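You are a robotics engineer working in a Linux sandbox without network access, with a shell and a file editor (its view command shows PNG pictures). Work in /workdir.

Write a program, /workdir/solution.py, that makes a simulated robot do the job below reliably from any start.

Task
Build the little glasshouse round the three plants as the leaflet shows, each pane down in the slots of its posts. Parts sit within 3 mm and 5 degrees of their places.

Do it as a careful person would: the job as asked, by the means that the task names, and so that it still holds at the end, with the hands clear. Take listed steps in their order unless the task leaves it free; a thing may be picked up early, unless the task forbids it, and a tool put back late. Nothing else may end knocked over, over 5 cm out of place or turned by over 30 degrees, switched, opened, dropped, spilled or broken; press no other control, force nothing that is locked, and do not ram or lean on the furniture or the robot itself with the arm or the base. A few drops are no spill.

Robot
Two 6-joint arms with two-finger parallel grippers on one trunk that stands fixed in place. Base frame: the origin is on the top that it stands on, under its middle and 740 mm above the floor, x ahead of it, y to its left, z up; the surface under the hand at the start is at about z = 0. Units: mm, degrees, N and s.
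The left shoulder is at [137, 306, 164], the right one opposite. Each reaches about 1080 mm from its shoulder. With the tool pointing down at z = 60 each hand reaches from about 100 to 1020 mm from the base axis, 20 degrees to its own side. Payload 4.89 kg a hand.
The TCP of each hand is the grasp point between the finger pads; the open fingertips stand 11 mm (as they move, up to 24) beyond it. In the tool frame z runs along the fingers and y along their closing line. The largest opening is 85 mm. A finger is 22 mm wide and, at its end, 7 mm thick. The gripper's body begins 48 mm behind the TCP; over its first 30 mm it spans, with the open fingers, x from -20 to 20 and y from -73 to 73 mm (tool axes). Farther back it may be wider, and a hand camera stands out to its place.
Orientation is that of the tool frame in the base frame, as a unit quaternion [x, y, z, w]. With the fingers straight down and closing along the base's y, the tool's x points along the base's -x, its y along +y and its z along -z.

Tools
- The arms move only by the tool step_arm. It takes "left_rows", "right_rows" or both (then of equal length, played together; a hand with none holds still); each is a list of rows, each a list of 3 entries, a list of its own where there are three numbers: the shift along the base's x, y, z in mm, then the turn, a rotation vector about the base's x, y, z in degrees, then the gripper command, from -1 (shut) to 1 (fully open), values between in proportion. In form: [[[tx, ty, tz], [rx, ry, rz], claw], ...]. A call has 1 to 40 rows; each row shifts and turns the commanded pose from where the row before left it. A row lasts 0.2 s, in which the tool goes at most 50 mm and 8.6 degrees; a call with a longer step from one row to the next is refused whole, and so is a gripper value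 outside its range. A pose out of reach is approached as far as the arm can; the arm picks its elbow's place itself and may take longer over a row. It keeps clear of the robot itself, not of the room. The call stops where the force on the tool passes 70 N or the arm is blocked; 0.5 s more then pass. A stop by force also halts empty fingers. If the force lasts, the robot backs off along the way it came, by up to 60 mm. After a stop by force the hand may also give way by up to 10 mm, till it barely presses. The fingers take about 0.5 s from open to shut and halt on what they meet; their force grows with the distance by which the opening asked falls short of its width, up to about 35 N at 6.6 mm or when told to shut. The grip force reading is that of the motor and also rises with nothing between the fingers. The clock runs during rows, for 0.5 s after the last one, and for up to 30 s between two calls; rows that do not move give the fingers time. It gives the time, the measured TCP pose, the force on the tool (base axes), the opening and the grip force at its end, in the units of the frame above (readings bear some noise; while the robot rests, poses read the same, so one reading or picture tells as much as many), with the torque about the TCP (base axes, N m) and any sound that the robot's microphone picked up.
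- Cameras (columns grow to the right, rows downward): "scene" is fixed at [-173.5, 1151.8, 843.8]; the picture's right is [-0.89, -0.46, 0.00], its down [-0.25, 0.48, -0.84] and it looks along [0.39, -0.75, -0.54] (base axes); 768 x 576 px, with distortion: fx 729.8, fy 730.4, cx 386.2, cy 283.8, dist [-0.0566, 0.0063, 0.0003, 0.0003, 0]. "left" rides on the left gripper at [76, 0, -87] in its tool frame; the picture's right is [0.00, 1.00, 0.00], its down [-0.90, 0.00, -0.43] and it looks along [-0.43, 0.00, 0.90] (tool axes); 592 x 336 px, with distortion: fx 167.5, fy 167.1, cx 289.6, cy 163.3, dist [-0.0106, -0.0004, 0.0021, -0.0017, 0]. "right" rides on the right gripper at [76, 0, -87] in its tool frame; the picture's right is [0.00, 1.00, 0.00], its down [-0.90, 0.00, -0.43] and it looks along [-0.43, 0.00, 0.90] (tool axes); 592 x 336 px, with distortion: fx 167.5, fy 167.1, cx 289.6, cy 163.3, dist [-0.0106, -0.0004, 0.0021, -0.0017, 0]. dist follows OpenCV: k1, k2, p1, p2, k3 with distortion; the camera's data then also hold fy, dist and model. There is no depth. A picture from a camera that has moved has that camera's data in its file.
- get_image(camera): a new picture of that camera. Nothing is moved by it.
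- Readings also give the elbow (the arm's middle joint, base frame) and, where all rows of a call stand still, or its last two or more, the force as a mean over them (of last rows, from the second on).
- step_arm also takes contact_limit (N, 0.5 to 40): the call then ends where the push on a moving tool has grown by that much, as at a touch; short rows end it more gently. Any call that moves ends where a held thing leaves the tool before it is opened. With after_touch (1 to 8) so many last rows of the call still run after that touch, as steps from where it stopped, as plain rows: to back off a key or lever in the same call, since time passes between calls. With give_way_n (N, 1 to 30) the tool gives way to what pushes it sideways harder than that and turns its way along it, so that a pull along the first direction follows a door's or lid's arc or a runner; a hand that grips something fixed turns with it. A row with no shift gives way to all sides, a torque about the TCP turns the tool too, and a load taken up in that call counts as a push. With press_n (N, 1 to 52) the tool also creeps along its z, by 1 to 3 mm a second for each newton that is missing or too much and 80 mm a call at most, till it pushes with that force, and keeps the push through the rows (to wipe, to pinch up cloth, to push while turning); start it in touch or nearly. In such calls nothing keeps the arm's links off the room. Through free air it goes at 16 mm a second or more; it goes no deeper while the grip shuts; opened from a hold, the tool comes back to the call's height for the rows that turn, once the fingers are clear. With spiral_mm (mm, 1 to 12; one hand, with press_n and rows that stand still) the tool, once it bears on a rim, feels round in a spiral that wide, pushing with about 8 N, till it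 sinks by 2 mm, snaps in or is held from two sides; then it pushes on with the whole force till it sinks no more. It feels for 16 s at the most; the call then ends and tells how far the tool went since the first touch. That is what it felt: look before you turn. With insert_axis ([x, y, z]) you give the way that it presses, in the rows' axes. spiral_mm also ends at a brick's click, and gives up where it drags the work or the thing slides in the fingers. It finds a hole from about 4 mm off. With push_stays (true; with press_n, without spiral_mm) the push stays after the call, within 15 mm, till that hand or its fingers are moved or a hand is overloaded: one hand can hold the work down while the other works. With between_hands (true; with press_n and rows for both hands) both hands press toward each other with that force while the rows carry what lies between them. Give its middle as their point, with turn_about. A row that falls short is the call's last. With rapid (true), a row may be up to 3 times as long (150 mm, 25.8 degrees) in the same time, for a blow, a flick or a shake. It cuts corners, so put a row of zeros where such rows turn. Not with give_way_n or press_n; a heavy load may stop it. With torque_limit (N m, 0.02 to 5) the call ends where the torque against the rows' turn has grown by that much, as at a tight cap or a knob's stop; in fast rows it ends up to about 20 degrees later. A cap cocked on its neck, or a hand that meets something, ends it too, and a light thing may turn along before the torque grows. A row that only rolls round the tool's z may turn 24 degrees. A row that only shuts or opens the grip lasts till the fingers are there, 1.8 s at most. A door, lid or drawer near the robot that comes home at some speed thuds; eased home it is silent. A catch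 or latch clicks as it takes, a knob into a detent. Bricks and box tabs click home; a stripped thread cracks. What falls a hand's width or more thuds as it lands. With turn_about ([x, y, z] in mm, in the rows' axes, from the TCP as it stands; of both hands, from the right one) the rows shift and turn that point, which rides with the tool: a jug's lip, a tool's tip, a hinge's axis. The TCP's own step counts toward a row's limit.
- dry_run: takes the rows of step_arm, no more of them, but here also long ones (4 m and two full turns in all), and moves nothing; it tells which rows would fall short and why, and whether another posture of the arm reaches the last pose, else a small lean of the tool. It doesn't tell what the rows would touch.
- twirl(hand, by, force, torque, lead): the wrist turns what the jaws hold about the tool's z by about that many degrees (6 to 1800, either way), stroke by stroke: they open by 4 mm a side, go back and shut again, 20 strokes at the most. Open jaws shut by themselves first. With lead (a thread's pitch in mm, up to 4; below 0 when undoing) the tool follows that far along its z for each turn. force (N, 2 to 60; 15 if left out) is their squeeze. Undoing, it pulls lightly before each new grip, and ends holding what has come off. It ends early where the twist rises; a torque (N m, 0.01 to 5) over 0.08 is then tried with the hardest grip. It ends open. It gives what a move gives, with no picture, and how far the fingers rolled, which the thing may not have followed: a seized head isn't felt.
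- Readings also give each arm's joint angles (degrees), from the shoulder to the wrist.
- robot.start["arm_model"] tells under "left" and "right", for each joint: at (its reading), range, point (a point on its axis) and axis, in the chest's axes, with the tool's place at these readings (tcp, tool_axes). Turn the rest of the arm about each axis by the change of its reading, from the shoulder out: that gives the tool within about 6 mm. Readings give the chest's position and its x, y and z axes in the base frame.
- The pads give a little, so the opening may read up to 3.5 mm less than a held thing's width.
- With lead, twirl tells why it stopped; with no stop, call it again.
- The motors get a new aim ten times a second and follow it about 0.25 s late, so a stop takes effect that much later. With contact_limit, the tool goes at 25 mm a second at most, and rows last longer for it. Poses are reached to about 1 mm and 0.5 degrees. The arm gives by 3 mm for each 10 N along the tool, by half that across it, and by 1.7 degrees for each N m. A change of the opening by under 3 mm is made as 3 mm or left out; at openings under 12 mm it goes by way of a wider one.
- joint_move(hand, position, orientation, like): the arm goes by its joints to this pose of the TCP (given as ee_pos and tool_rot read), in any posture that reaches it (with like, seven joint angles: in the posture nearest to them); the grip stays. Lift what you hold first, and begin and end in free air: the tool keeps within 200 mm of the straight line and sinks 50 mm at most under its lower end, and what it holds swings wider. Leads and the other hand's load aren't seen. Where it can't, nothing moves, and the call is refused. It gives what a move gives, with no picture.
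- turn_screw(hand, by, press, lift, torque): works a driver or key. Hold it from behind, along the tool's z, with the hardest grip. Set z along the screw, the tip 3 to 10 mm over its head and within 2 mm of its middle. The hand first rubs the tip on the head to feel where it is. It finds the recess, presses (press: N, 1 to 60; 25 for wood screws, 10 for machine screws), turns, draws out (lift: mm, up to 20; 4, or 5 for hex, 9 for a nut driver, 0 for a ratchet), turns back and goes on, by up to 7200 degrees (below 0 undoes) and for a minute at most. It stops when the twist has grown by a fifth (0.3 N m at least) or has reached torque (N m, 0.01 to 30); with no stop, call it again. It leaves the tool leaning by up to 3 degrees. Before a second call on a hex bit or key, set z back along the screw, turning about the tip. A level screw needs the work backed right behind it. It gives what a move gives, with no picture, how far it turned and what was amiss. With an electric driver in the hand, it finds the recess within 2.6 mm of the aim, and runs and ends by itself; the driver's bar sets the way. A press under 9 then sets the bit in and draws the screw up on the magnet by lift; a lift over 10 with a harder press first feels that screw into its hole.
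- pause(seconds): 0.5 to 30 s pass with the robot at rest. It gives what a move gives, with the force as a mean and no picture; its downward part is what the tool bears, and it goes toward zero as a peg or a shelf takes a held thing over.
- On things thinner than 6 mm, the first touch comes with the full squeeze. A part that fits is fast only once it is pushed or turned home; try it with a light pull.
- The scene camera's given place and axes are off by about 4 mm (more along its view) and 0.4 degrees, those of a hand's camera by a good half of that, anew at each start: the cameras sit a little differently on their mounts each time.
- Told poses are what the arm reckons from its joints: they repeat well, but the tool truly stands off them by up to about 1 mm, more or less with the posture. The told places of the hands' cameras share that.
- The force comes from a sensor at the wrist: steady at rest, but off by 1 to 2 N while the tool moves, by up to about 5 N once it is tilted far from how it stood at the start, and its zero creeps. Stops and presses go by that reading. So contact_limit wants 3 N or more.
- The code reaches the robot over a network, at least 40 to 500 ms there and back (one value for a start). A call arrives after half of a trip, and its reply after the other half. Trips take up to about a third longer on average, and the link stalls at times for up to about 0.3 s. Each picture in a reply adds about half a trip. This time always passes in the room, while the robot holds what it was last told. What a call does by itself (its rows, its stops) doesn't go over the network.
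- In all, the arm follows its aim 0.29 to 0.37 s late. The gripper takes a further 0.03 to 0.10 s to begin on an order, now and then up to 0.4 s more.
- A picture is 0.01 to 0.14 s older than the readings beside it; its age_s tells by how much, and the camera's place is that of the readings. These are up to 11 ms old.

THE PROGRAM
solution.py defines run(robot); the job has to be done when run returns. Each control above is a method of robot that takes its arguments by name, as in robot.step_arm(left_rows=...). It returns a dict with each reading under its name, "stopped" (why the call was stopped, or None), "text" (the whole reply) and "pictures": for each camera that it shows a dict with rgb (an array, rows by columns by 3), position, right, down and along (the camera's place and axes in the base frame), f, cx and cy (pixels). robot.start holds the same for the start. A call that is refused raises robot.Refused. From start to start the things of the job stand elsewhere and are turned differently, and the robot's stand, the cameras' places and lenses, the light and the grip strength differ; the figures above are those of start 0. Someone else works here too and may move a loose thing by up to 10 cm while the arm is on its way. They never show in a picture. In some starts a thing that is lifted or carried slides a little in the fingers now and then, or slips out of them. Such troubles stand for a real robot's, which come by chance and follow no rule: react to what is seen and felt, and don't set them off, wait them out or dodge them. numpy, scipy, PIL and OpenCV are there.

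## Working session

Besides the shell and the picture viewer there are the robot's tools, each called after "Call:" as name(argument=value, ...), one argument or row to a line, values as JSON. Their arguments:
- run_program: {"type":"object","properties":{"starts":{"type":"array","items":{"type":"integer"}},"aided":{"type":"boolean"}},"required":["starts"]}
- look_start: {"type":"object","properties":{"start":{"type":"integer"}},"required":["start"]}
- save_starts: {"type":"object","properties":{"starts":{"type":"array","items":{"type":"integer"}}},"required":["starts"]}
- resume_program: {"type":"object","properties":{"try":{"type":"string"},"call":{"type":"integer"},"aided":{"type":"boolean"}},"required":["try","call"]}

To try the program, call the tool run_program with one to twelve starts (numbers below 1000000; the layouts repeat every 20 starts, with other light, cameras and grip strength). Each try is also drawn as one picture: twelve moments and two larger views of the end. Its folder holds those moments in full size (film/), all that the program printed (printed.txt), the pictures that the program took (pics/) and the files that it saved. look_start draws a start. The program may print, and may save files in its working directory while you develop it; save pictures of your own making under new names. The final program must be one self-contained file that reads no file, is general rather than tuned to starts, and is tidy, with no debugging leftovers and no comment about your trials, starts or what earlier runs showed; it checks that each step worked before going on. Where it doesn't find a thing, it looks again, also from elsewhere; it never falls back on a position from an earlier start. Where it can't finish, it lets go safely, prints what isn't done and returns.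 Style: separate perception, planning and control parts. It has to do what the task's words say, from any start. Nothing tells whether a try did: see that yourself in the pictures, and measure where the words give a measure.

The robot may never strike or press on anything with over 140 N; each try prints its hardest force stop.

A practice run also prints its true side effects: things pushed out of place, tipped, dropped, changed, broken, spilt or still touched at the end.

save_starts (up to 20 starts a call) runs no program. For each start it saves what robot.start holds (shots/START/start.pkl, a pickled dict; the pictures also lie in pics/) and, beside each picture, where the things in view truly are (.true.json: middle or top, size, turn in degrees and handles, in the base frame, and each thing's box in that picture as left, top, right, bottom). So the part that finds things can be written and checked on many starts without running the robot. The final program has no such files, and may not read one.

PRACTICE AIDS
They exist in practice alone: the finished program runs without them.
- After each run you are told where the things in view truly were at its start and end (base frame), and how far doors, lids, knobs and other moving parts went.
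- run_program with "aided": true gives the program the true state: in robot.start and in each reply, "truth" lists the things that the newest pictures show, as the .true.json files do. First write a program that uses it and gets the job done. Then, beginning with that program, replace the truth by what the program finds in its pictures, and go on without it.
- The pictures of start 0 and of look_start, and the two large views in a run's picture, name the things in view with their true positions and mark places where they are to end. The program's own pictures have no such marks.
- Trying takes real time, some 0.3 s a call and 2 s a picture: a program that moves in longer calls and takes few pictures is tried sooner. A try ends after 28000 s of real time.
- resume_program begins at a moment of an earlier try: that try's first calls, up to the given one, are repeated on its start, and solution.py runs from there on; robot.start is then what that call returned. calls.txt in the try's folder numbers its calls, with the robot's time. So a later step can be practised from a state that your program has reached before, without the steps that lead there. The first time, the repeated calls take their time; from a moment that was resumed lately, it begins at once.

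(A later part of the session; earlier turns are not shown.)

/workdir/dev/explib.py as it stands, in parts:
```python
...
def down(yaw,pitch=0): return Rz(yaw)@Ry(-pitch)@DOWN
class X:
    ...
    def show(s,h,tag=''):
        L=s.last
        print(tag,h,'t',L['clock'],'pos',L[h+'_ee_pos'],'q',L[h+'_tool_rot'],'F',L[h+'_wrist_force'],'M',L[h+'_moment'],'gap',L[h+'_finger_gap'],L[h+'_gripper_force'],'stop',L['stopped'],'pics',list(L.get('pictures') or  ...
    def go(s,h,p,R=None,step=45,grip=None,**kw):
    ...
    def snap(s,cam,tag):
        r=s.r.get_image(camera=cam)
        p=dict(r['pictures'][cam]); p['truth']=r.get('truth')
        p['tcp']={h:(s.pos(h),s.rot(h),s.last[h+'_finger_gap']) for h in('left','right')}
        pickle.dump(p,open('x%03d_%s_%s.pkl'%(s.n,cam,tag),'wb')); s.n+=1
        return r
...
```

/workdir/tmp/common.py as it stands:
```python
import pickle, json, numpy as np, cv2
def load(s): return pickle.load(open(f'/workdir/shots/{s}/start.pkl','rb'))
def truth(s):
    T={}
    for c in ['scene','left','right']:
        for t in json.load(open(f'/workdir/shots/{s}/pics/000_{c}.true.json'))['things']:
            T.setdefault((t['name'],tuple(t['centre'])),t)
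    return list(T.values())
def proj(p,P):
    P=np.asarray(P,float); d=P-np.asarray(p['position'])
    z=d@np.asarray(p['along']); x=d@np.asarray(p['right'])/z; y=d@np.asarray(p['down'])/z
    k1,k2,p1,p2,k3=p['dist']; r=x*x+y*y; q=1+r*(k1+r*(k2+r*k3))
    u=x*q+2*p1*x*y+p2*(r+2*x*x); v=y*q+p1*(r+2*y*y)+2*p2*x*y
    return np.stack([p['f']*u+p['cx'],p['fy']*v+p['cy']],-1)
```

```bash
cd /workdir; ls runs/003_start3 runs/003_start3/pics | head -100; head -c 5000 runs/003_start3/printed.txt; head -20 runs/003_start3/calls.txt | cut -c1-250
```

```text
runs/003_start3:
calls.txt
film
film.png
pics
printed.txt
solution.py
x000_right_leaf.pkl
x001_right_leaf.pkl
x002_right_leaf.pkl
x003_right_leaf.pkl
x004_right_leaf.pkl
x005_right_leaf.pkl
x006_right_leaf.pkl
x007_right_leaf.pkl
x008_right_leaf.pkl
x009_right_plinth.pkl
x010_right_plinth.pkl
x011_right_plinth.pkl
x012_right_plinth.pkl
x013_right_frame.pkl
x014_right_frame.pkl
x015_right_frame.pkl
x016_right_roof.pkl
x017_right_roof.pkl
x018_right_roof.pkl
x019_left_posts.pkl
x020_left_posts.pkl
x021_left_posts.pkl
x022_left_posts.pkl
x023_left_panes.pkl
x024_left_panes.pkl
x025_left_panes.pkl
x026_scene_end.pkl

runs/003_start3/pics:
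000_left.json
000_left.png
000_right.json
000_right.png
000_scene.json
000_scene.png
003_right.json
003_right.png
005_right.json
005_right.png
008_right.json
008_right.png
010_right.json
010_right.png
012_right.json
012_right.png
015_right.json
015_right.png
017_right.json
017_right.png
019_right.json
019_right.png
021_right.json
021_right.png
025_right.json
025_right.png
027_right.json
027_right.png
030_right.json
030_right.png
032_right.json
032_right.png
036_right.json
036_right.png
038_right.json
038_right.png
041_right.json
041_right.png
044_right.json
044_right.png
047_right.json
047_right.png
049_right.json
049_right.png
054_left.json
054_left.png
057_left.json
057_left.png
061_left.json
061_left.png
065_left.json
065_left.png
068_left.json
068_left.png
072_left.json
072_left.png
076_left.json
076_left.png
078_scene.json
078_scene.png
['Refused', 'start']
go [ 480 -140  330] right t 1.3 pos [479.5, -139.9, 330.1] q [0.001, 1.0, 0.0, 0.002] F [0.1, 0.2, 0.3] M [-0.02, 0.02, -0.01] gap 85.2 0.1 stop None pics []
clock: 1.3
left_ee_pos: [626.6, 392.0, 312.7]
left_tool_rot: [0.001, 1.0, 0.0, 0.001]
left_wrist_force: [-0.1, 0.0, -0.2]
left_moment: [0.01, -0.02, 0.0]
left_finger_gap: 85.2
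left_gripper_force: 0.1
left_joint angles: [-10.9, 8.1, 0.0, 86.2, 94.4, 90.0, -10.9]
left_elbow: [120.0, 424.1, 584.9]
right_ee_pos: [479.5, -139.9, 330.1]
right_tool_rot: [0.001, 1.0, 0.0, 0.002]
right_wrist_force: [0.1, 0.2, 0.3]
right_moment: [-0.02, 0.02, -0.01]
right_finger_gap: 85.2
right_gripper_force: 0.1
right_joint angles: [18.4, -0.8, 0.0, 93.3, 92.7, 90.0, 18.4]
right_elbow: [52.1, -414.9, 589.1]
right joints allow a turn about the tool's z of: [150.0, -190.0]
chest position: [0.0, 0.2, 164.1]
chest axes: [[1.0, -0.0001, 0.0], [0.0001, 1.0, 0.0], [0.0, 0.0, 1.0]]
dict_keys(['stopped', 'text', 'clock', 'left_ee_pos', 'left_tool_rot', 'left_wrist_force', 'left_moment', 'left_finger_gap', 'left_gripper_force', 'left_joint angles', 'left_elbow', 'right_ee_pos', 'right_tool_rot', 'right_wrist_force', 'right_moment', 'right_finger_gap', 'right_gripper_force', 'right_joint angles', 'right_elbow', "right joints allow a turn about the tool's z of", 'chest position', 'chest axes', 'truth', 'pictures'])
go [653.7  75.  242.7] right t 3.4 pos [654.2, 75.7, 242.4] q [0.001, 0.956, -0.002, 0.295] F [0.4, 0.0, -0.6] M [-0.02, 0.05, -0.01] gap 85.2 0.0 stop None pics []
go [653.7 -25.  242.7] right t 4.8 pos [653.9, -26.0, 243.1] q [-0.004, 0.953, 0.003, 0.302] F [0.4, 0.2, -0.5] M [-0.03, 0.04, -0.02] gap 85.2 0.0 stop None pics []
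go [ 653.7 -125.   242.7] right t 6.3 pos [653.5, -124.8, 242.4] q [0.0, 0.953, 0.001, 0.302] F [0.4, 0.1, -0.8] M [-0.04, 0.03, -0.02] gap 85.2 0.1 stop None pics []
go [ 653.7 -230.   242.7] right t 7.9 pos [653.4, -230.5, 242.8] q [0.001, 0.953, 0.0, 0.302] F [0.2, 0.2, -0.6] M [-0.04, 0.02, -0.03] gap 85.2 0.0 stop None pics []
go [617.6  75.  171.4] right t 11.2 pos [618.7, 74.7, 171.5] q [0.001, 0.954, -0.002, 0.3] F [-0.1, 0.0, -0.8] M [-0.02, -0.04, -0.02] gap 85.2 0.0 stop None pics []
go [617.6 -25.  171.4] right t 13.5 pos [617.0, -23.9, 172.1] q [0.0, 0.953, 0.001, 0.302] F [0.2, 0.3, -1.1] M [-0.05, -0.04, -0.02] gap 85.2 0.1 stop None pics []
go [ 617.6 -125.   171.4] right t 14.9 pos [617.3, -125.3, 170.7] q [0.0, 0.953, 0.002, 0.302] F [0.3, 0.1, -0.6] M [-0.03, 0.02, -0.02] gap 85.2 0.0 stop None pics []
go [578.6  20.  123.8] right t 16.6 pos [578.1, 20.5, 123.8] q [-0.001, 0.985, -0.006, 0.172] F [0.4, 0.3, -0.6] M [-0.06, 0.05, -0.01] gap 85.2 0.0 stop None pics []
go [ 578.6 -180.   123.8] right t 18.4 pos [578.9, -180.4, 124.2] q [0.002, 0.985, 0.004, 0.173] F [0.0, 0.5, -0.8] M [-0.11, -0.01, -0.03] gap 85.2 0.2 stop None pics []
taken
dict_keys(['stopped', 'text', 'taken', 'truth', 'pictures'])
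go [ 450 -140  300] right t 20.2 pos [449.4, -139.7, 300.3] q [-0.001, 1.0, 0.002, 0.004] F [0.4, -0.1, 0.0] M [0.01, 0.05, -0.01] gap 85.2 0.0 stop None pics []
go [381.   5. 120.] right t 22.1 pos [381.6, 4.6, 119.2] q [0.0, 1.0, -0.004, -0.005] F [0.2, 0.5, 0.2] M [-0.05, 0.02, 0.01] gap 85.2 0.1 stop None pics []
go [381.   5.  70.] right t 23.4 pos [381.1, 4.9, 70.2] q [0.0, 1.0, 0.002, 0.0] F [-0.2, -0.1, 0.5] M [0.0, -0.04, 0.0] gap 85.2 0.1 stop None pics []
go [351.  35.  70.] right t 26.7 pos [350.6, 35.4, 70.6] q [0.708, -0.706, 0.0, 0.001] F [0.4, -0.4, -0.1] M [0.06, 0.06, 0.01] gap 85.2 0.1 stop None pics []
go [351. -25.  70.] right t 31.0 pos [350.4, -5.7, 70.6] q [0.954, 0.3, -0.003, 0.0] F [-0.2, 0.1, -0.1] M [-0.01, -0.03, 0.01] gap 85.2 0.1 stop None pics []
go [351   5 200] right t 32.0 pos [350.4, -5.7, 70.5] q [0.954, 0.3, -0.003, 0.0] F [-0.2, 0.2, 0.1] M [-0.03, -0.02, 0.01] gap 85.2 0.1 stop None pics []
go [ 287. -241.  120.] right t 33.0 pos [349.5, -4.5, 70.4] q [0.953, 0.304, 0.001, 0.006] F [-0.2, -0.1, 0.2] M [0.02, -0.02, 0.0] gap 85.2 0.1 stop None pics []
go [ 287. -241.   50.] right t 34.0 pos [348.5, -4.7, 70.4] q [0.953, 0.304, 0.001, 0.005] F [0.2, -0.2, 0.0] M [0.03, 0.03, -0.01] gap 85.2 0.0 stop None pics []
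go [ 262.2 -211.5   50. ] right t 38.2 pos [260.9, -212.2, 50.4] q [-0.644, 0.765, 0.002, 0.002] F [0.5, 0.5, 0.3] M [-0.09, 0.08, 0.02] gap 85.2 0.1 stop None pics []
go [ 257 -241  200] right t 41.2 pos [256.9, -241.1, 200.1] q [0.002, 1.0, -0.002, -0.002] F [-0.1, 0.2, -0.3] M [-0.02, -0.03, 0.01] gap 85.2 0.0 stop None pics []
go [ 496. -254.  150.] right t 43.1 pos [497.0, -253.8, 149.9] q [0.001, 1.0, 0.002, -0.004] F [-0.5, 0.3, 0.1] M [-0.03, -0.08, 0.0] gap 85.2 0.1 stop None pics []
go [ 496. -254.  110.] right t 44.2 pos [495.7, -255.0, 110.5] q [-0.004, 1.0, -0.003, 0.004] F [0.0, 0.0, 0.3] M [-0.01, 0.0, 0.0] gap 85.2 0.1 stop None pics []
go [ 496. -254.  110.] right t 47.4 pos [495.5, -253.1, 110.8] q [-0.707, 0.708, 0.002, 0.0] F [0.2, 0.1, -0.1] M [-0.02, 0.1 1.3 s step_arm
2 3.4 s step_arm
3 3.5 s get_image
4 4.8 s step_arm
5 4.9 s get_image
6 6.3 s step_arm
7 6.4 s get_image
8 7.9 s step_arm
9 8.0 s get_image
10 11.2 s step_arm
11 11.2 s get_image
12 13.5 s step_arm
13 13.6 s get_image
14 14.9 s step_arm
15 15.0 s get_image
16 16.6 s step_arm
17 16.7 s get_image
18 18.4 s step_arm
19 18.5 s get_image
20 20.2 s step_arm
```

```bash
cd /workdir; cat > tmp/v.py <<'E'
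import sys; sys.path.insert(0,'/workdir/tmp')
from common import *
import glob
fs=sorted(glob.glob('runs/003_start3/x*leaf.pkl'))
tiles=[]
for f,(u0,v0) in zip(fs,[(55,85),(155,85),(255,85),(360,85),(55,165),(155,165),(255,165),(110,245),(310,245)]):
    p=pickle.load(open(f,'rb'))
    u,v=np.meshgrid(np.arange(-62,62,0.25)+u0,np.arange(-50,50,.25)+v0)
    h=297-v
    P=np.stack([589.5+h*134/297,130-u,h*265/297],-1)
    q=proj(p,P).astype(np.float32)
    tiles.append(cv2.remap(p['rgb'],q[...,0],q[...,1],cv2.INTER_CUBIC))
M=np.vstack([np.hstack(tiles[i*3:i*3+3]) for i in range(3)])
cv2.imwrite('tmp/a.png',M[...,::-1])
E
python3 tmp/v.py
```

```text
(no output)
```

View /workdir/tmp/a.png

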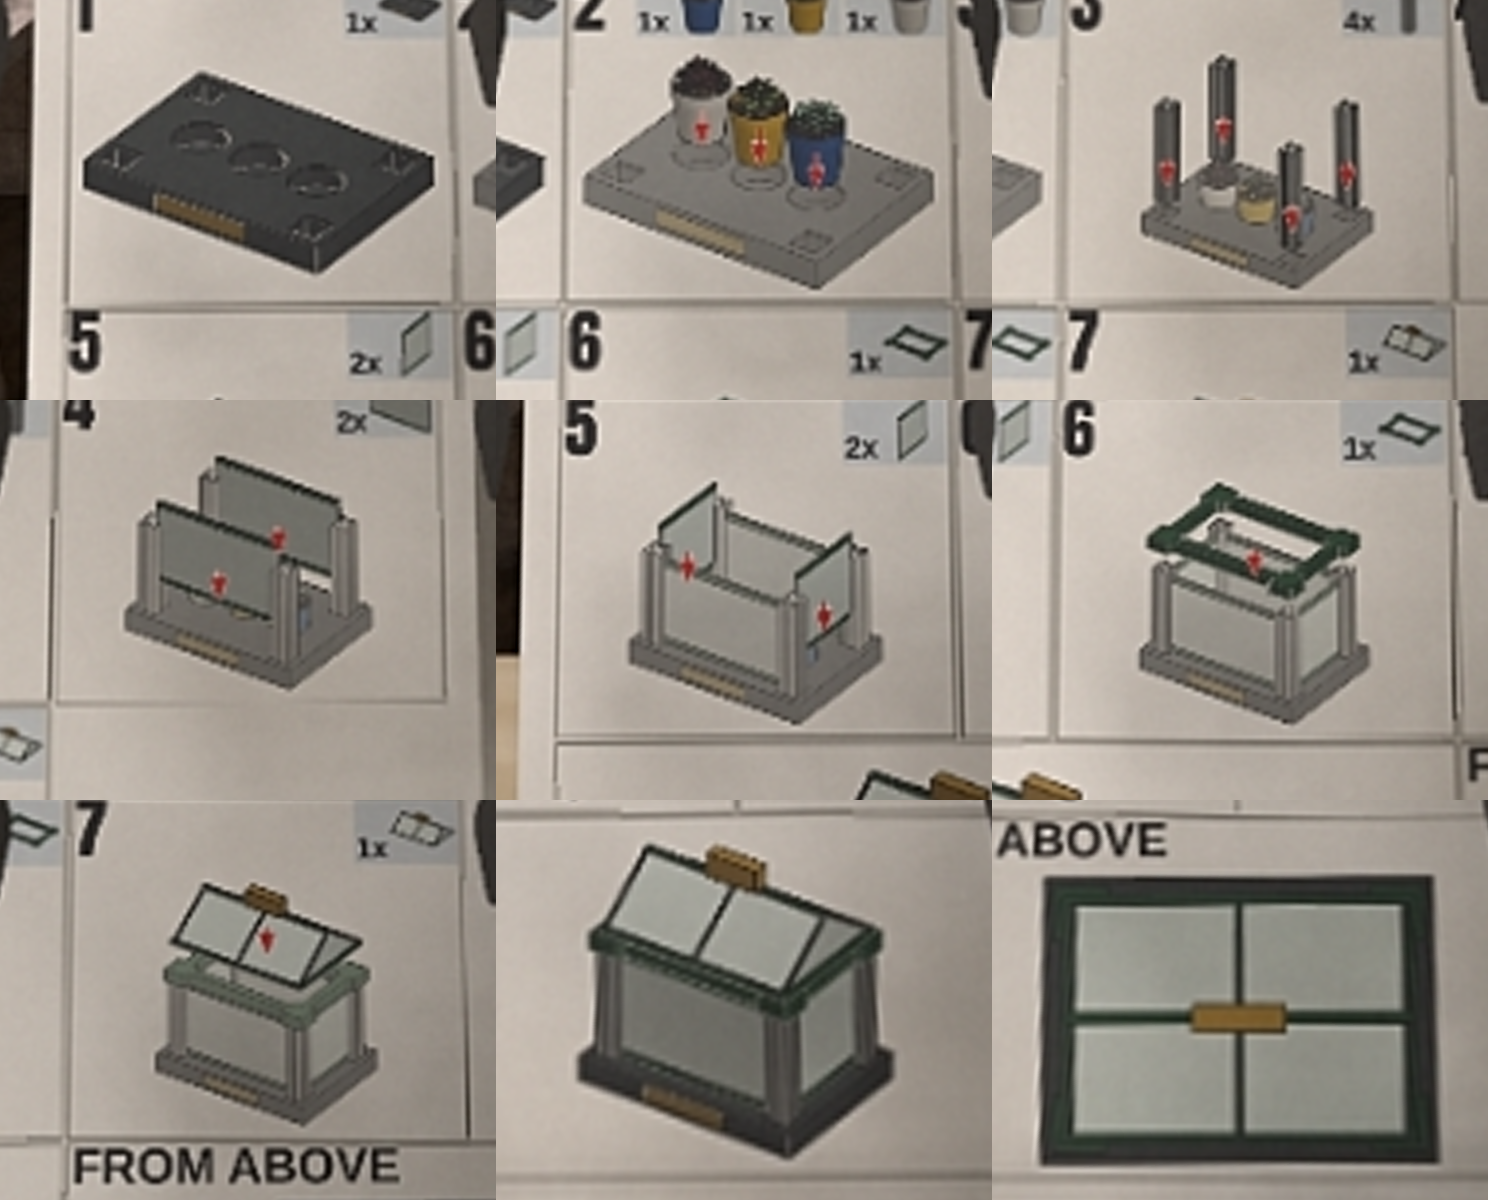

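```bash
cd /workdir; cat > tmp/mont.py <<'E'
import sys,pickle,cv2,numpy as np
out=sys.argv[1]; cols=int(sys.argv[2]); sc=float(sys.argv[3])
T=[]
for f in sys.argv[4:]:
    im=pickle.load(open(f,'rb'))['rgb'] if f.endswith('pkl') else cv2.imread(f)[...,::-1]
    im=cv2.resize(np.ascontiguousarray(im),(int(592*sc),int(336*sc)),interpolation=cv2.INTER_CUBIC)
    cv2.putText(im,f.split('/')[-1][:-4],(5,16),0,0.5,(255,0,0),1)
    T.append(im)
while len(T)%cols: T.append(T[0]*0)
M=np.vstack([np.hstack(T[i:i+cols]) for i in range(0,len(T),cols)])
cv2.imwrite(out,M[...,::-1])
E
R=runs/003_start3; python3 tmp/mont.py tmp/a.png 2 1.4 $R/x009* $R/x010* $R/x015* $R/x016* $R/x017* $R/x018*; python3 tmp/mont.py tmp/b.png 2 1.4 $R/x019* $R/x020* $R/x021* $R/x023* $R/x024* $R/x025*
```

```text
(no output)
```

View /workdir/tmp/a.png

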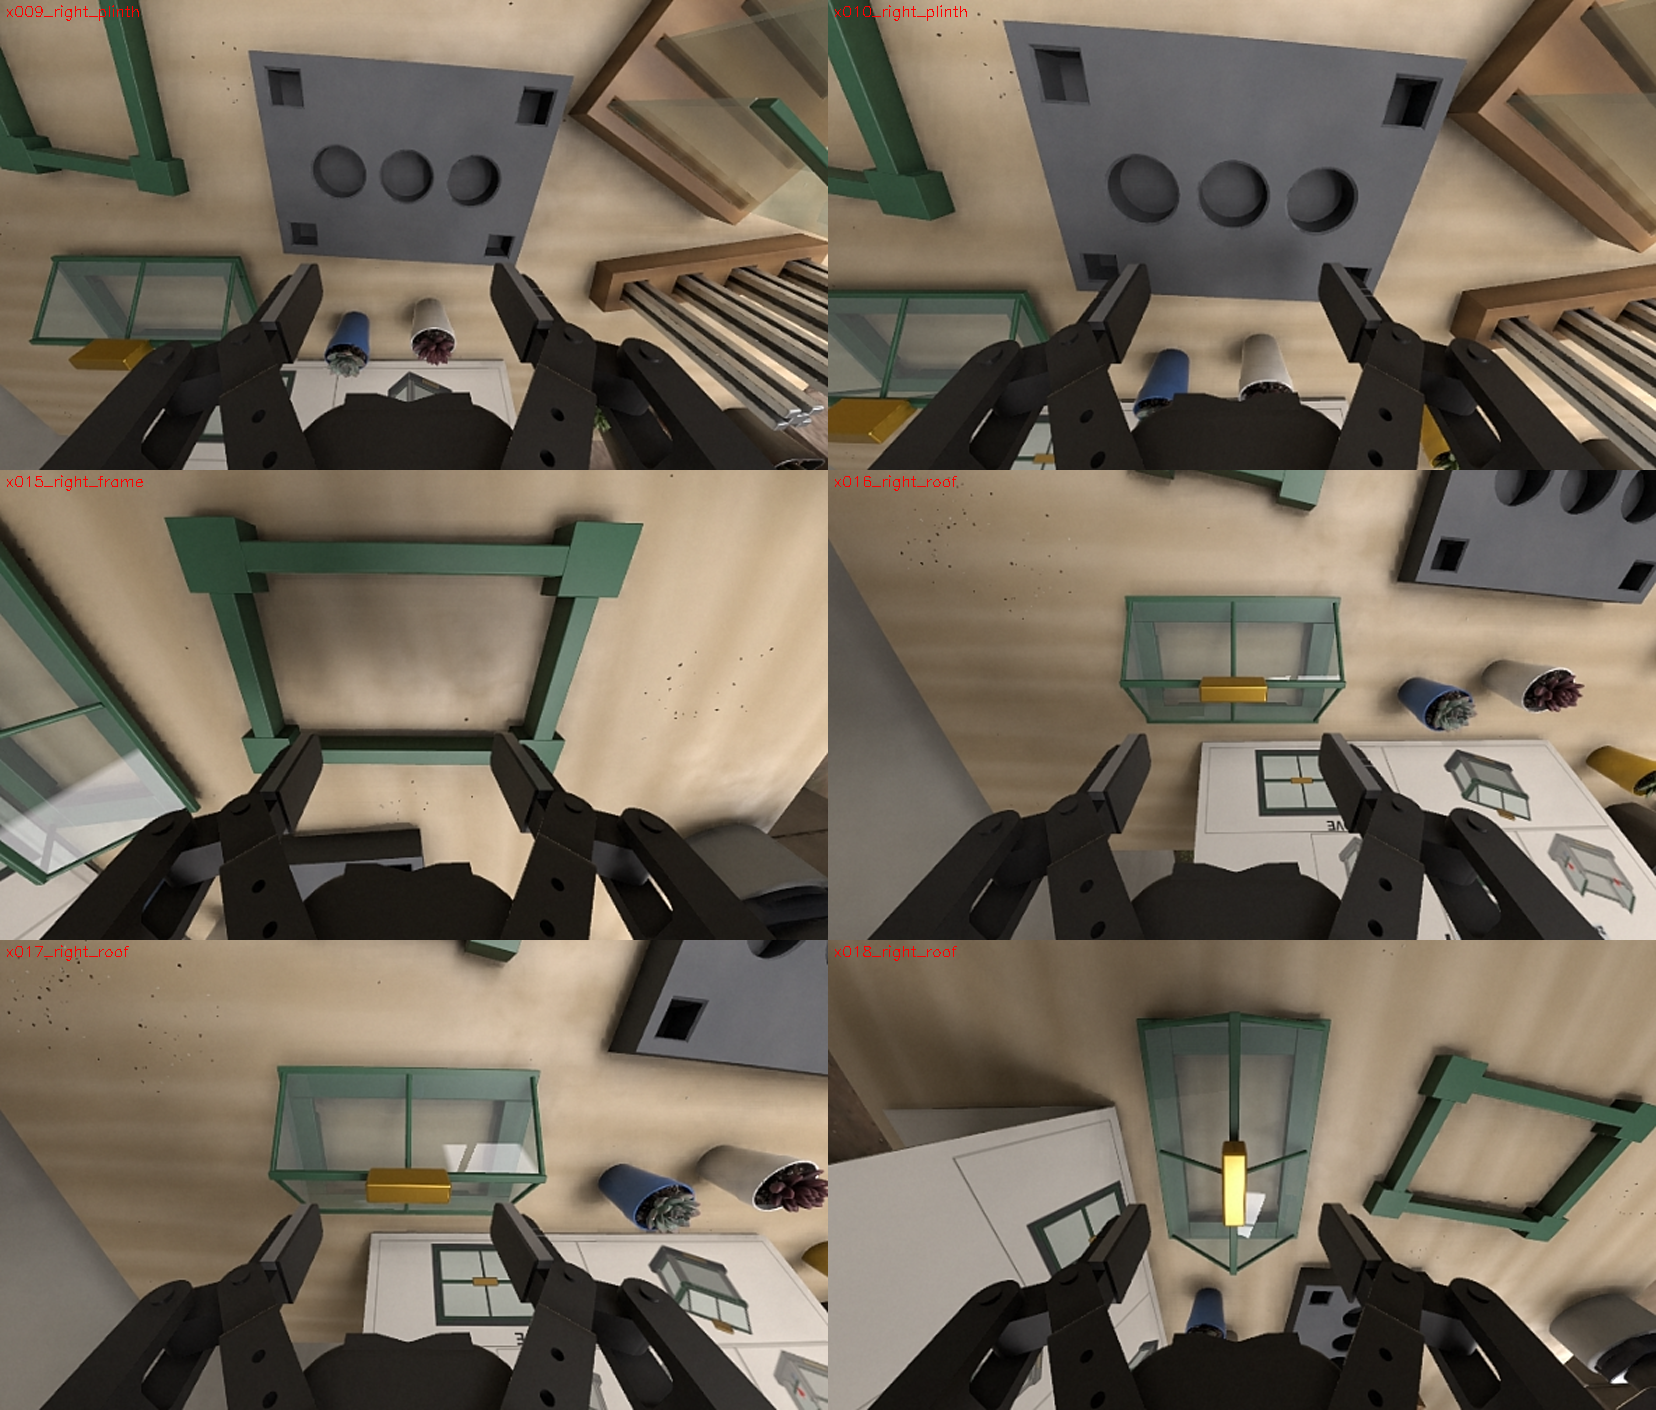

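View /workdir/tmp/b.png

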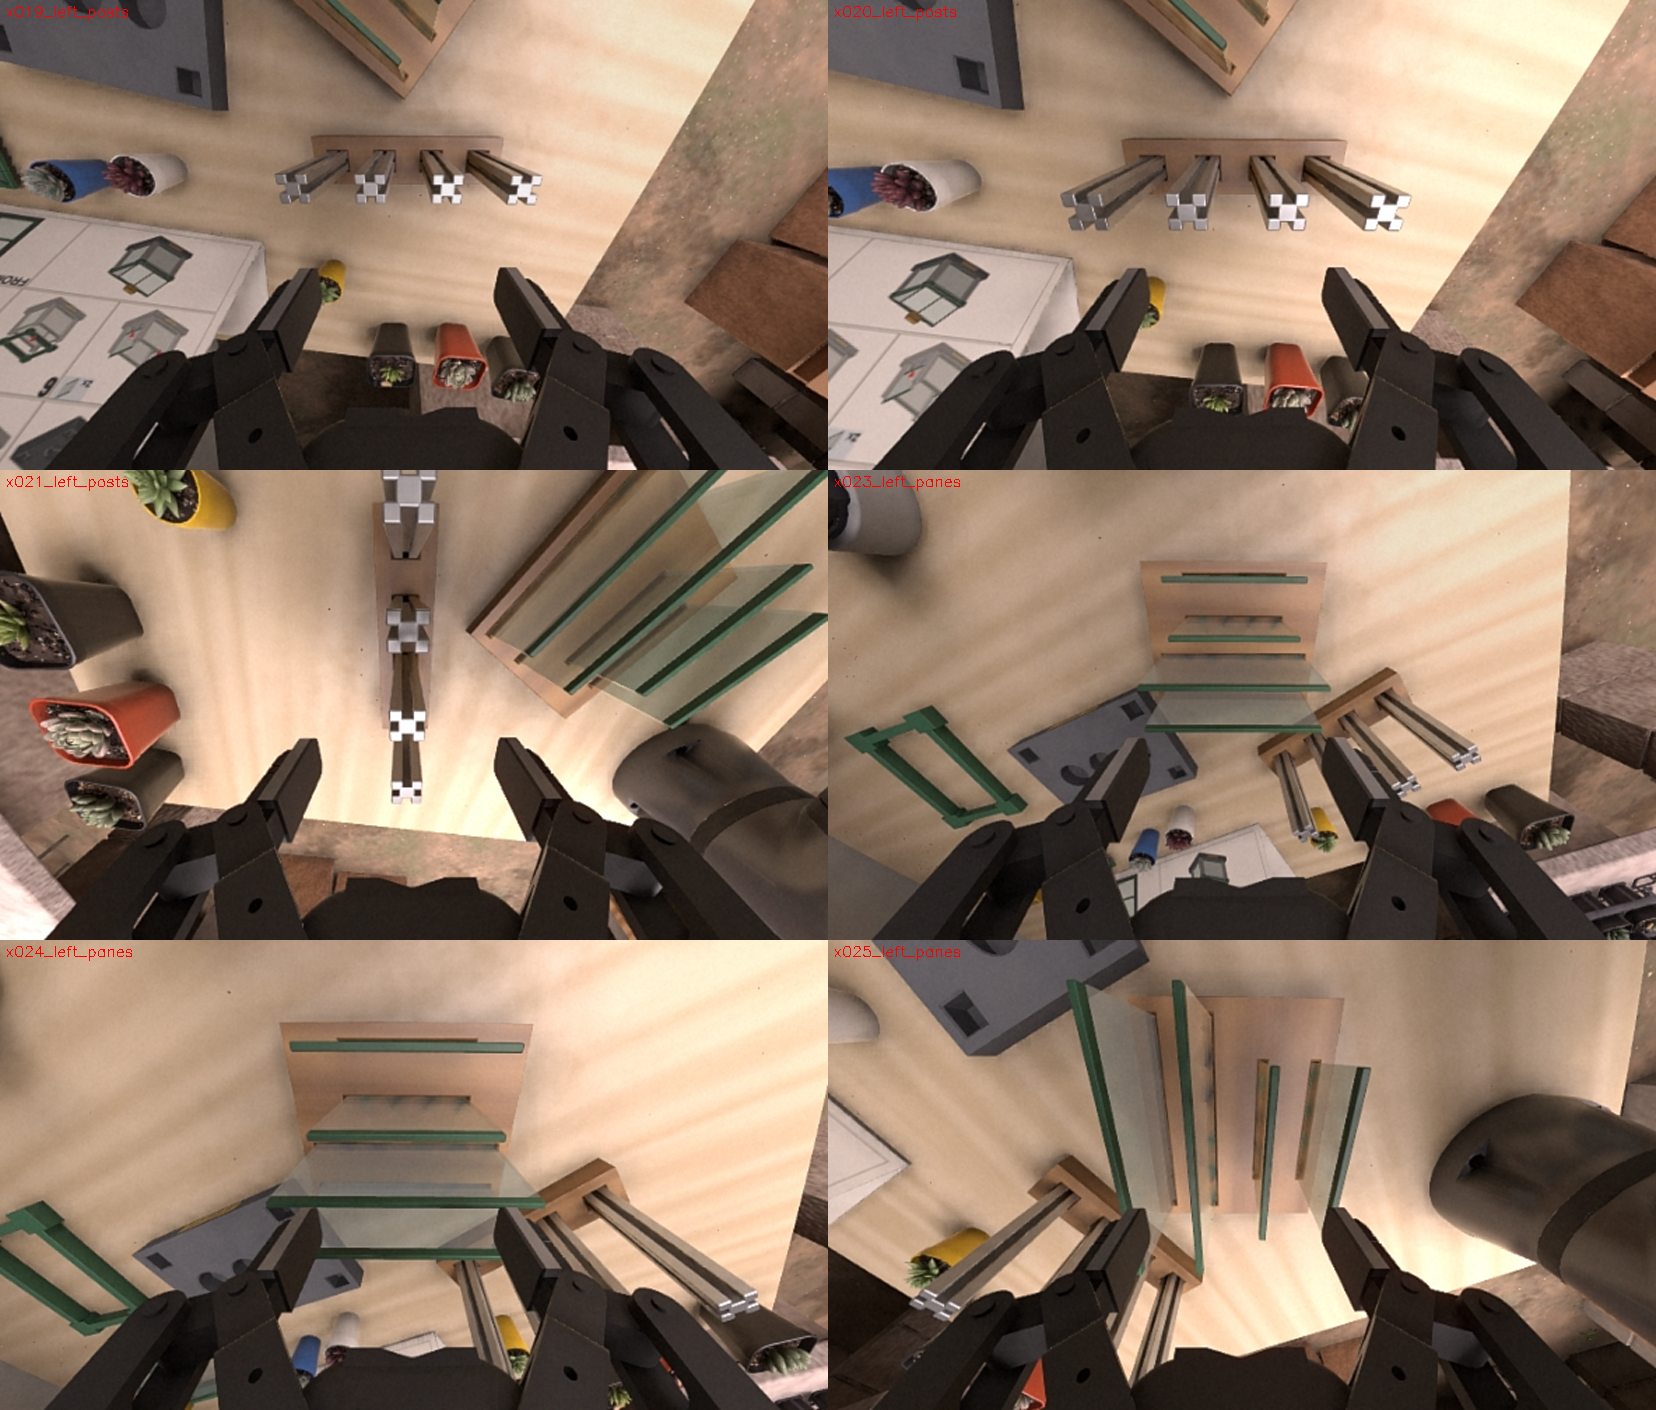

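```bash
cd /workdir; cat >> tmp/common.py <<'E'
def rz(a):
    a=np.radians(a); return np.array([[np.cos(a),-np.sin(a),0],[np.sin(a),np.cos(a),0],[0,0,1]])
def ortho(p,c,yaw,z,hx,hy,res,grid=10):
    u,v=np.meshgrid(np.arange(-hx,hx,res),np.arange(hy,-hy,-res))
    P=np.stack([u,v,u*0],-1)@rz(yaw).T+np.array([c[0],c[1],z])
    q=proj(p,P).astype(np.float32)
    im=cv2.remap(p['rgb'],q[...,0],q[...,1],cv2.INTER_CUBIC)
    if grid:
        for g in np.arange(-(hx//grid)*grid,hx,grid):
            x=int(round((g+hx)/res)); cv2.line(im,(x,0),(x,8),(255,0,0),1); cv2.putText(im,'%d'%g,(x-10,20),0,0.35,(255,0,0),1)
            for k in np.arange(-(hy//grid)*grid,hy,grid):
                y=int(round((hy-k)/res)); cv2.circle(im,(x,y),1,(255,0,0),-1)
        for k in np.arange(-(hy//grid)*grid,hy,grid):
            y=int(round((hy-k)/res)); cv2.putText(im,'%d'%k,(0,y+4),0,0.35,(255,0,0),1)
    return im
def pk(f):
    import glob
    return pickle.load(open(sorted(glob.glob(f))[0],'rb'))
def save(n,im): cv2.imwrite(n,np.ascontiguousarray(im[...,::-1]))
E
cat > tmp/v.py <<'E'
import sys; sys.path.insert(0,'/workdir/tmp')
from common import *
R='runs/003_start3/'
a=ortho(pk(R+'x010*'),(351,5),-94,24,115,85,0.2)
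b=ortho(pk(R+'x015*'),(257,-241),170,16,115,85,0.2)
save('tmp/a.png',np.vstack([np.clip(a*1.6,0,255).astype(np.uint8),b]))
E
python3 tmp/v.py
```

```text
(no output)
```

View /workdir/tmp/a.png

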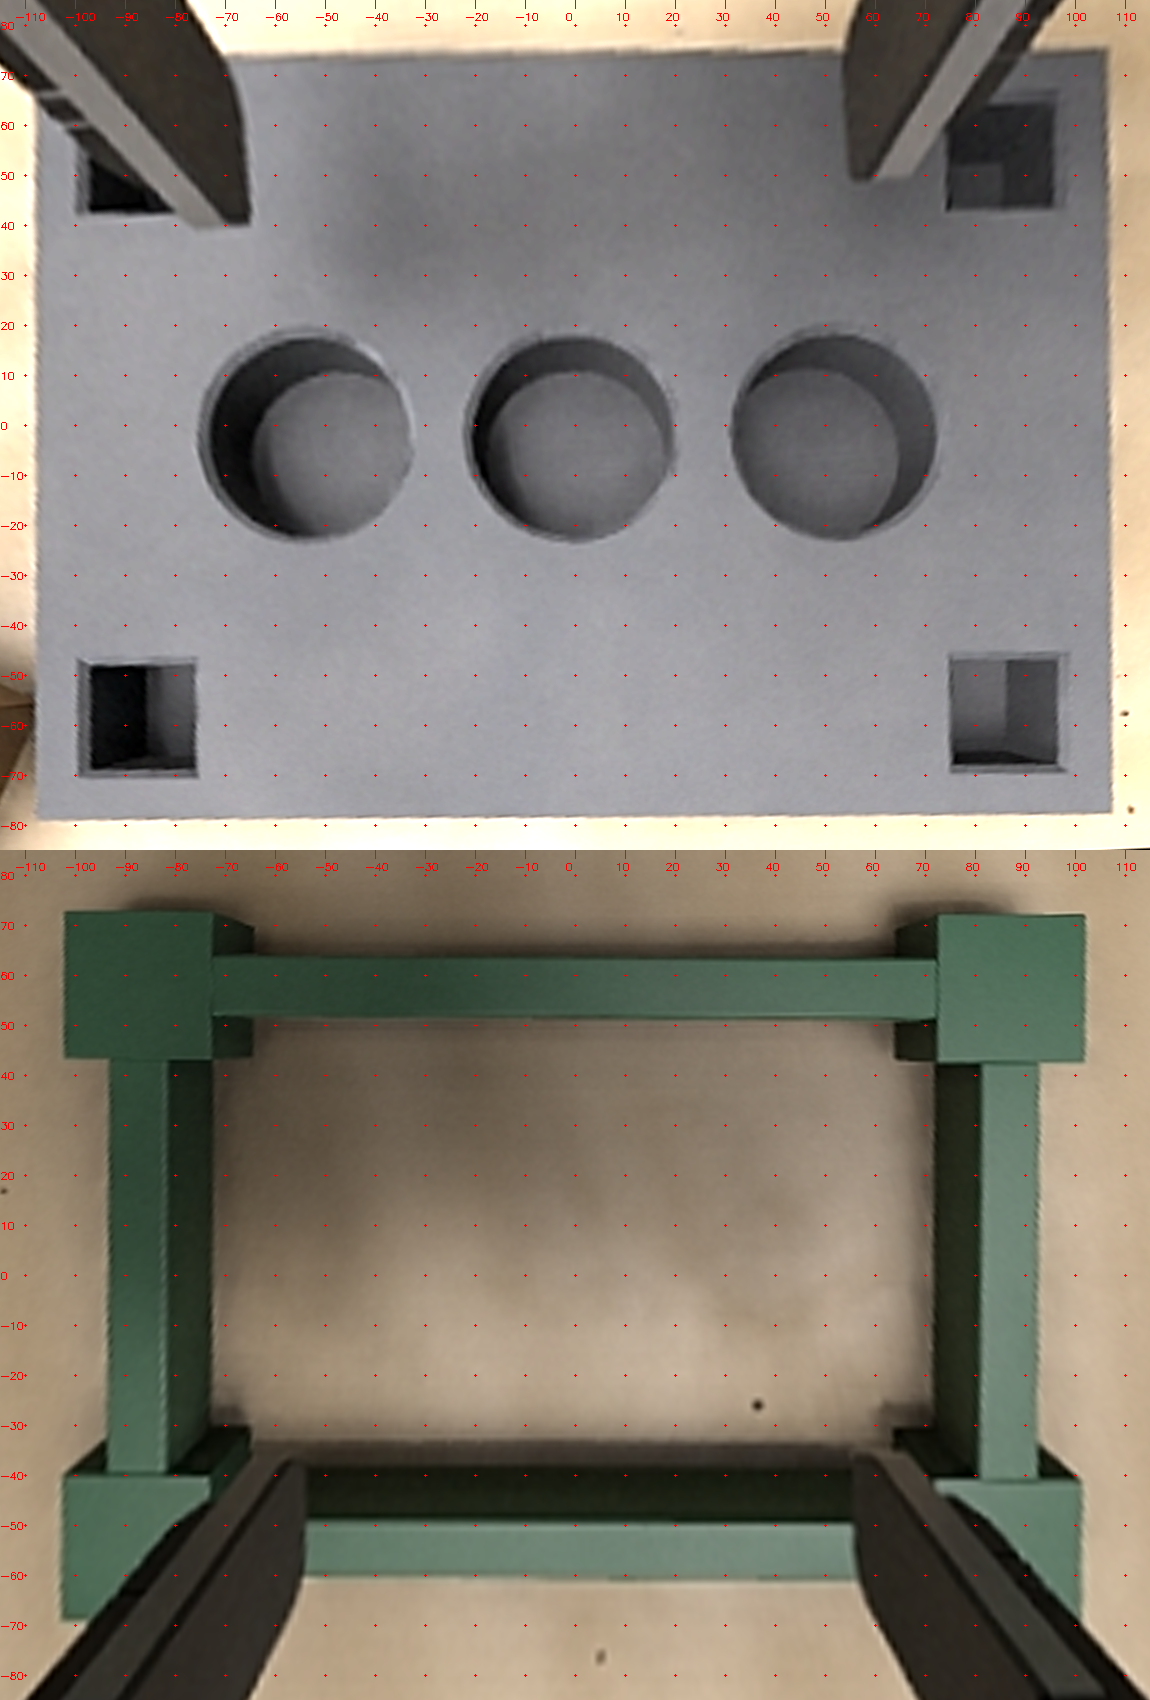

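```bash
cd /workdir; cat > dev/e2.py <<'E'
def run(robot):
    x=X(robot)
    h='left'
    x.go(h,[330,450,200],down(0))
    def st(rows,tag,**kw):
        x.last=robot.step_arm(left_rows=rows,**kw); x.show(h,tag)
    Z=[0,0,0]
    for i in range(4): st([[Z,Z,1]],'zero')
    for i in range(3): st([[Z,Z,1]]*3,'zero3')
    for i in range(6): st([[[0.3,0,0],Z,1]],'x.3')
    for i in range(6): st([[[0,0,-5],Z,1]],'z-5')
    for i in range(4): st([[[0,0,-1],Z,1]]*5,'z-1x5')
    for i in range(4): st([[[0,0,1],Z,1]]*5+[[Z,Z,1]]*2,'z+1x5 00')
    for i in range(4): st([[Z,[0,0,0.3],1]],'rz.3')
    for i in range(3): st([[[0,0,-5],Z,1]],'z-5 cl',contact_limit=5)
    x.last=robot.pause(seconds=1); x.show(h,'pause')
    for g in [0.5,0,-0.25,-0.5,-0.75,-0.9,-1]:
        st([[Z,Z,g]],'g%g'%g); x.snap('left','g%d'%round(x.last['left_finger_gap']))
    for g in [-1,-0.7,-0.5,0,0.5,1]:
        x.go(h,[330,450,40],down(0),grip=g)
        st([[[0,0,-2],Z,g]]*20,'touch%g'%g,contact_limit=4)
        print(x.last['text'].split('left_ee')[0])
        st([[Z,Z,g]],'after')
        st([[[0,0,10],Z,g]],'up10')
    x.go(h,[330,450,200],down(0),grip=1)
    r=robot.dry_run(left_rows=[[[-300,-400,-150],Z,1]]); print(r)
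    r=robot.dry_run(left_rows=[[[0,0,0],[0,0,170],1],[[0,0,0],[0,0,170],1]]); print(r)
    for i in range(3):
        x.last=robot.joint_move(hand='left',position=[330,450,150],orientation=[0,1,0,0]); x.show(h,'jm')
E
cat dev/explib.py dev/e2.py > solution.py
```

```text
(no output)
```

Call:
run_program(
  starts=[1],
  aided=true,
)

```text
start 1: the program ran to its end; ended at 113 s after 80 calls; force stops 0; side effects: none; picture: runs/004_start1/film.png
truly, at the start (base frame, mm): slate plinth middle [296.0, -24.0, 12.0], turned -93.0 degrees; small maroon houseleek middle [129.0, -116.0, 31.0], turned -170.0 degrees; small spiky haworthia middle [463.0, -59.0, 33.0], turned -179.0 degrees; small red-tipped echeveria middle [580.0, 98.0, 29.0], turned -131.0 degrees; corner post middle [475.0, 235.0, 70.0], turned -90.0 degrees; corner post middle [475.0, 185.0, 70.0], turned -90.0 degrees; corner post middle [476.0, 135.0, 70.0], turned -90.0 degrees; corner post middle [476.0, 85.0, 70.0], turned -90.0 degrees; long pane middle [366.0, 245.0, 56.0], turned -74.0 degrees; long pane middle [328.0, 234.0, 56.0], turned -74.0 degrees; short pane middle [289.0, 223.0, 56.0], turned -74.0 degrees; short pane middle [251.0, 212.0, 56.0], turned -74.0 degrees; eaves frame middle [234.0, -320.0, 8.0], turned -111.0 degrees; gabled roof middle [442.0, -307.0, 39.0], turned -87.0 degrees; glasshouse leaflet middle [631.0, -184.0, 133.0], turned -90.0 degrees; corner post holder middle [475.0, 160.0, 11.0], turned -90.0 degrees
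truly, at the end (base frame, mm): slate plinth middle [296.0, -24.0, 12.0], turned -93.0 degrees; small maroon houseleek middle [129.0, -116.0, 31.0], turned -170.0 degrees; small spiky haworthia middle [463.0, -59.0, 33.0], turned -179.0 degrees; small red-tipped echeveria middle [580.0, 98.0, 29.0], turned -131.0 degrees; corner post middle [475.0, 235.0, 70.0], turned -90.0 degrees; corner post middle [475.0, 185.0, 70.0], turned -90.0 degrees; corner post middle [476.0, 135.0, 70.0], turned -90.0 degrees; corner post middle [476.0, 85.0, 70.0], turned -90.0 degrees; long pane middle [366.0, 245.0, 56.0], turned -74.0 degrees; long pane middle [328.0, 234.0, 56.0], turned -74.0 degrees; short pane middle [289.0, 223.0, 56.0], turned -74.0 degrees; short pane middle [251.0, 212.0, 56.0], turned -74.0 degrees; eaves frame middle [234.0, -320.0, 8.0], turned -111.0 degrees; gabled roof middle [442.0, -307.0, 39.0], turned -87.0 degrees; glasshouse leaflet middle [631.0, -184.0, 133.0], turned -90.0 degrees; pane holder middle [307.0, 228.0, 11.0], turned -74.0 degrees
ize': [44.0, 44.0, 62.0], 'yaw': -170.0, 'tilt': 0, 'foot_top_z': [0.0, 62.0]}, {'name': 'small spiky haworthia', 'centre': [463.0, -59.0, 33.0], 'size': [44.0, 44.0, 65.0], 'yaw': -179.0, 'tilt': 0, 'foot_top_z': [0.0, 65.0]}, {'name': 'small red-tipped echeveria', 'centre': [580.0, 98.0, 29.0], 'size': [44.0, 44.0, 59.0], 'yaw': -131.0, 'tilt': 0, 'foot_top_z': [0.0, 59.0]}, {'name': 'corner post', 'centre': [475.0, 235.0, 70.0], 'size': [20.0, 20.0, 126.0], 'yaw': -90.0, 'tilt': 0, 'foot_top_z': [7.0, 133.0]}, {'name': 'corner post', 'centre': [475.0, 185.0, 70.0], 'size': [20.0, 20.0, 126.0], 'yaw': -90.0, 'tilt': 0, 'foot_top_z': [7.0, 133.0]}, {'name': 'corner post', 'centre': [476.0, 135.0, 70.0],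 'size': [20.0, 20.0, 126.0], 'yaw': -90.0, 'tilt': 0, 'foot_top_z': [7.0, 133.0]}, {'name': 'corner post', 'centre': [476.0, 85.0, 70.0], 'size': [20.0, 20.0, 126.0], 'yaw': -90.0, 'tilt': 0, 'foot_top_z': [7.0, 133.0]}, {'name': 'long pane', 'centre': [366.0, 245.0, 56.0], 'size': [158.0, 4.0, 99.0], 'yaw': -74.0, 'tilt': 3, 'foot_top_z': [6.0, 105.0]}, {'name': 'long pane', 'centre': [328.0, 234.0, 56.0], 'size': [158.0, 4.0, 99.0], 'yaw': -74.0, 'tilt': 3, 'foot_top_z': [6.0, 105.0]}, {'name': 'short pane', 'centre': [289.0, 223.0, 56.0], 'size': [98.0, 4.0, 99.0], 'yaw': -74.0, 'tilt': 3, 'foot_top_z': [6.0, 105.0]}, {'name': 'short pane', 'centre': [251.0, 212.0, 56.0], 'size': [98.0, 4.0, 99.0], 'yaw': -74.0, 'tilt': 3, 'foot_top_z': [6.0, 105.0]}, {'name': 'eaves frame', 'centre': [234.0, -320.0, 8.0], 'size': [199.0, 139.0, 16.0], 'yaw': -111.0, 'tilt': 0, 'foot_top_z': [0.0, 16.0]}, {'name': 'gabled roof', 'centre': [442.0, -307.0, 39.0], 'size': [190.0, 130.0, 78.0], 'yaw': -87.0, 'tilt': 0, 'foot_top_z': [0.0, 78.0]}, {'name': 'glasshouse leaflet', 'centre': [631.0, -184.0, 133.0], 'size': [420.0, 193.0, 265.0], 'yaw': -90.0, 'tilt': 0, 'foot_top_z': [0.0, 265.0]}, {'name': 'pane holder', 'centre': [307.0, 228.0, 11.0], 'size': [180.0, 148.0, 22.0], 'yaw': -74.0, 'tilt': 0, 'foot_top_z': [0.0, 22.0]}], 'pictures': {}}
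jm left t 110.1 pos [330.0, 450.1, 150.3] q [-0.003, 1.0, 0.0, 0.001] F [-0.5, -0.8, -0.6] M [0.11, -0.07, 0.02] gap 84.8 0.0 stop None pics []
jm left t 111.3 pos [329.9, 450.0, 150.3] q [-0.003, 1.0, 0.001, 0.001] F [-0.5, -0.7, -0.8] M [0.09, -0.06, 0.02] gap 84.8 0.1 stop None pics []
jm left t 112.4 pos [329.9, 450.0, 150.3] q [-0.003, 1.0, 0.001, 0.001] F [-0.5, -0.8, -0.5] M [0.1, -0.07, 0.02] gap 84.8 0.0 stop None pics []
```

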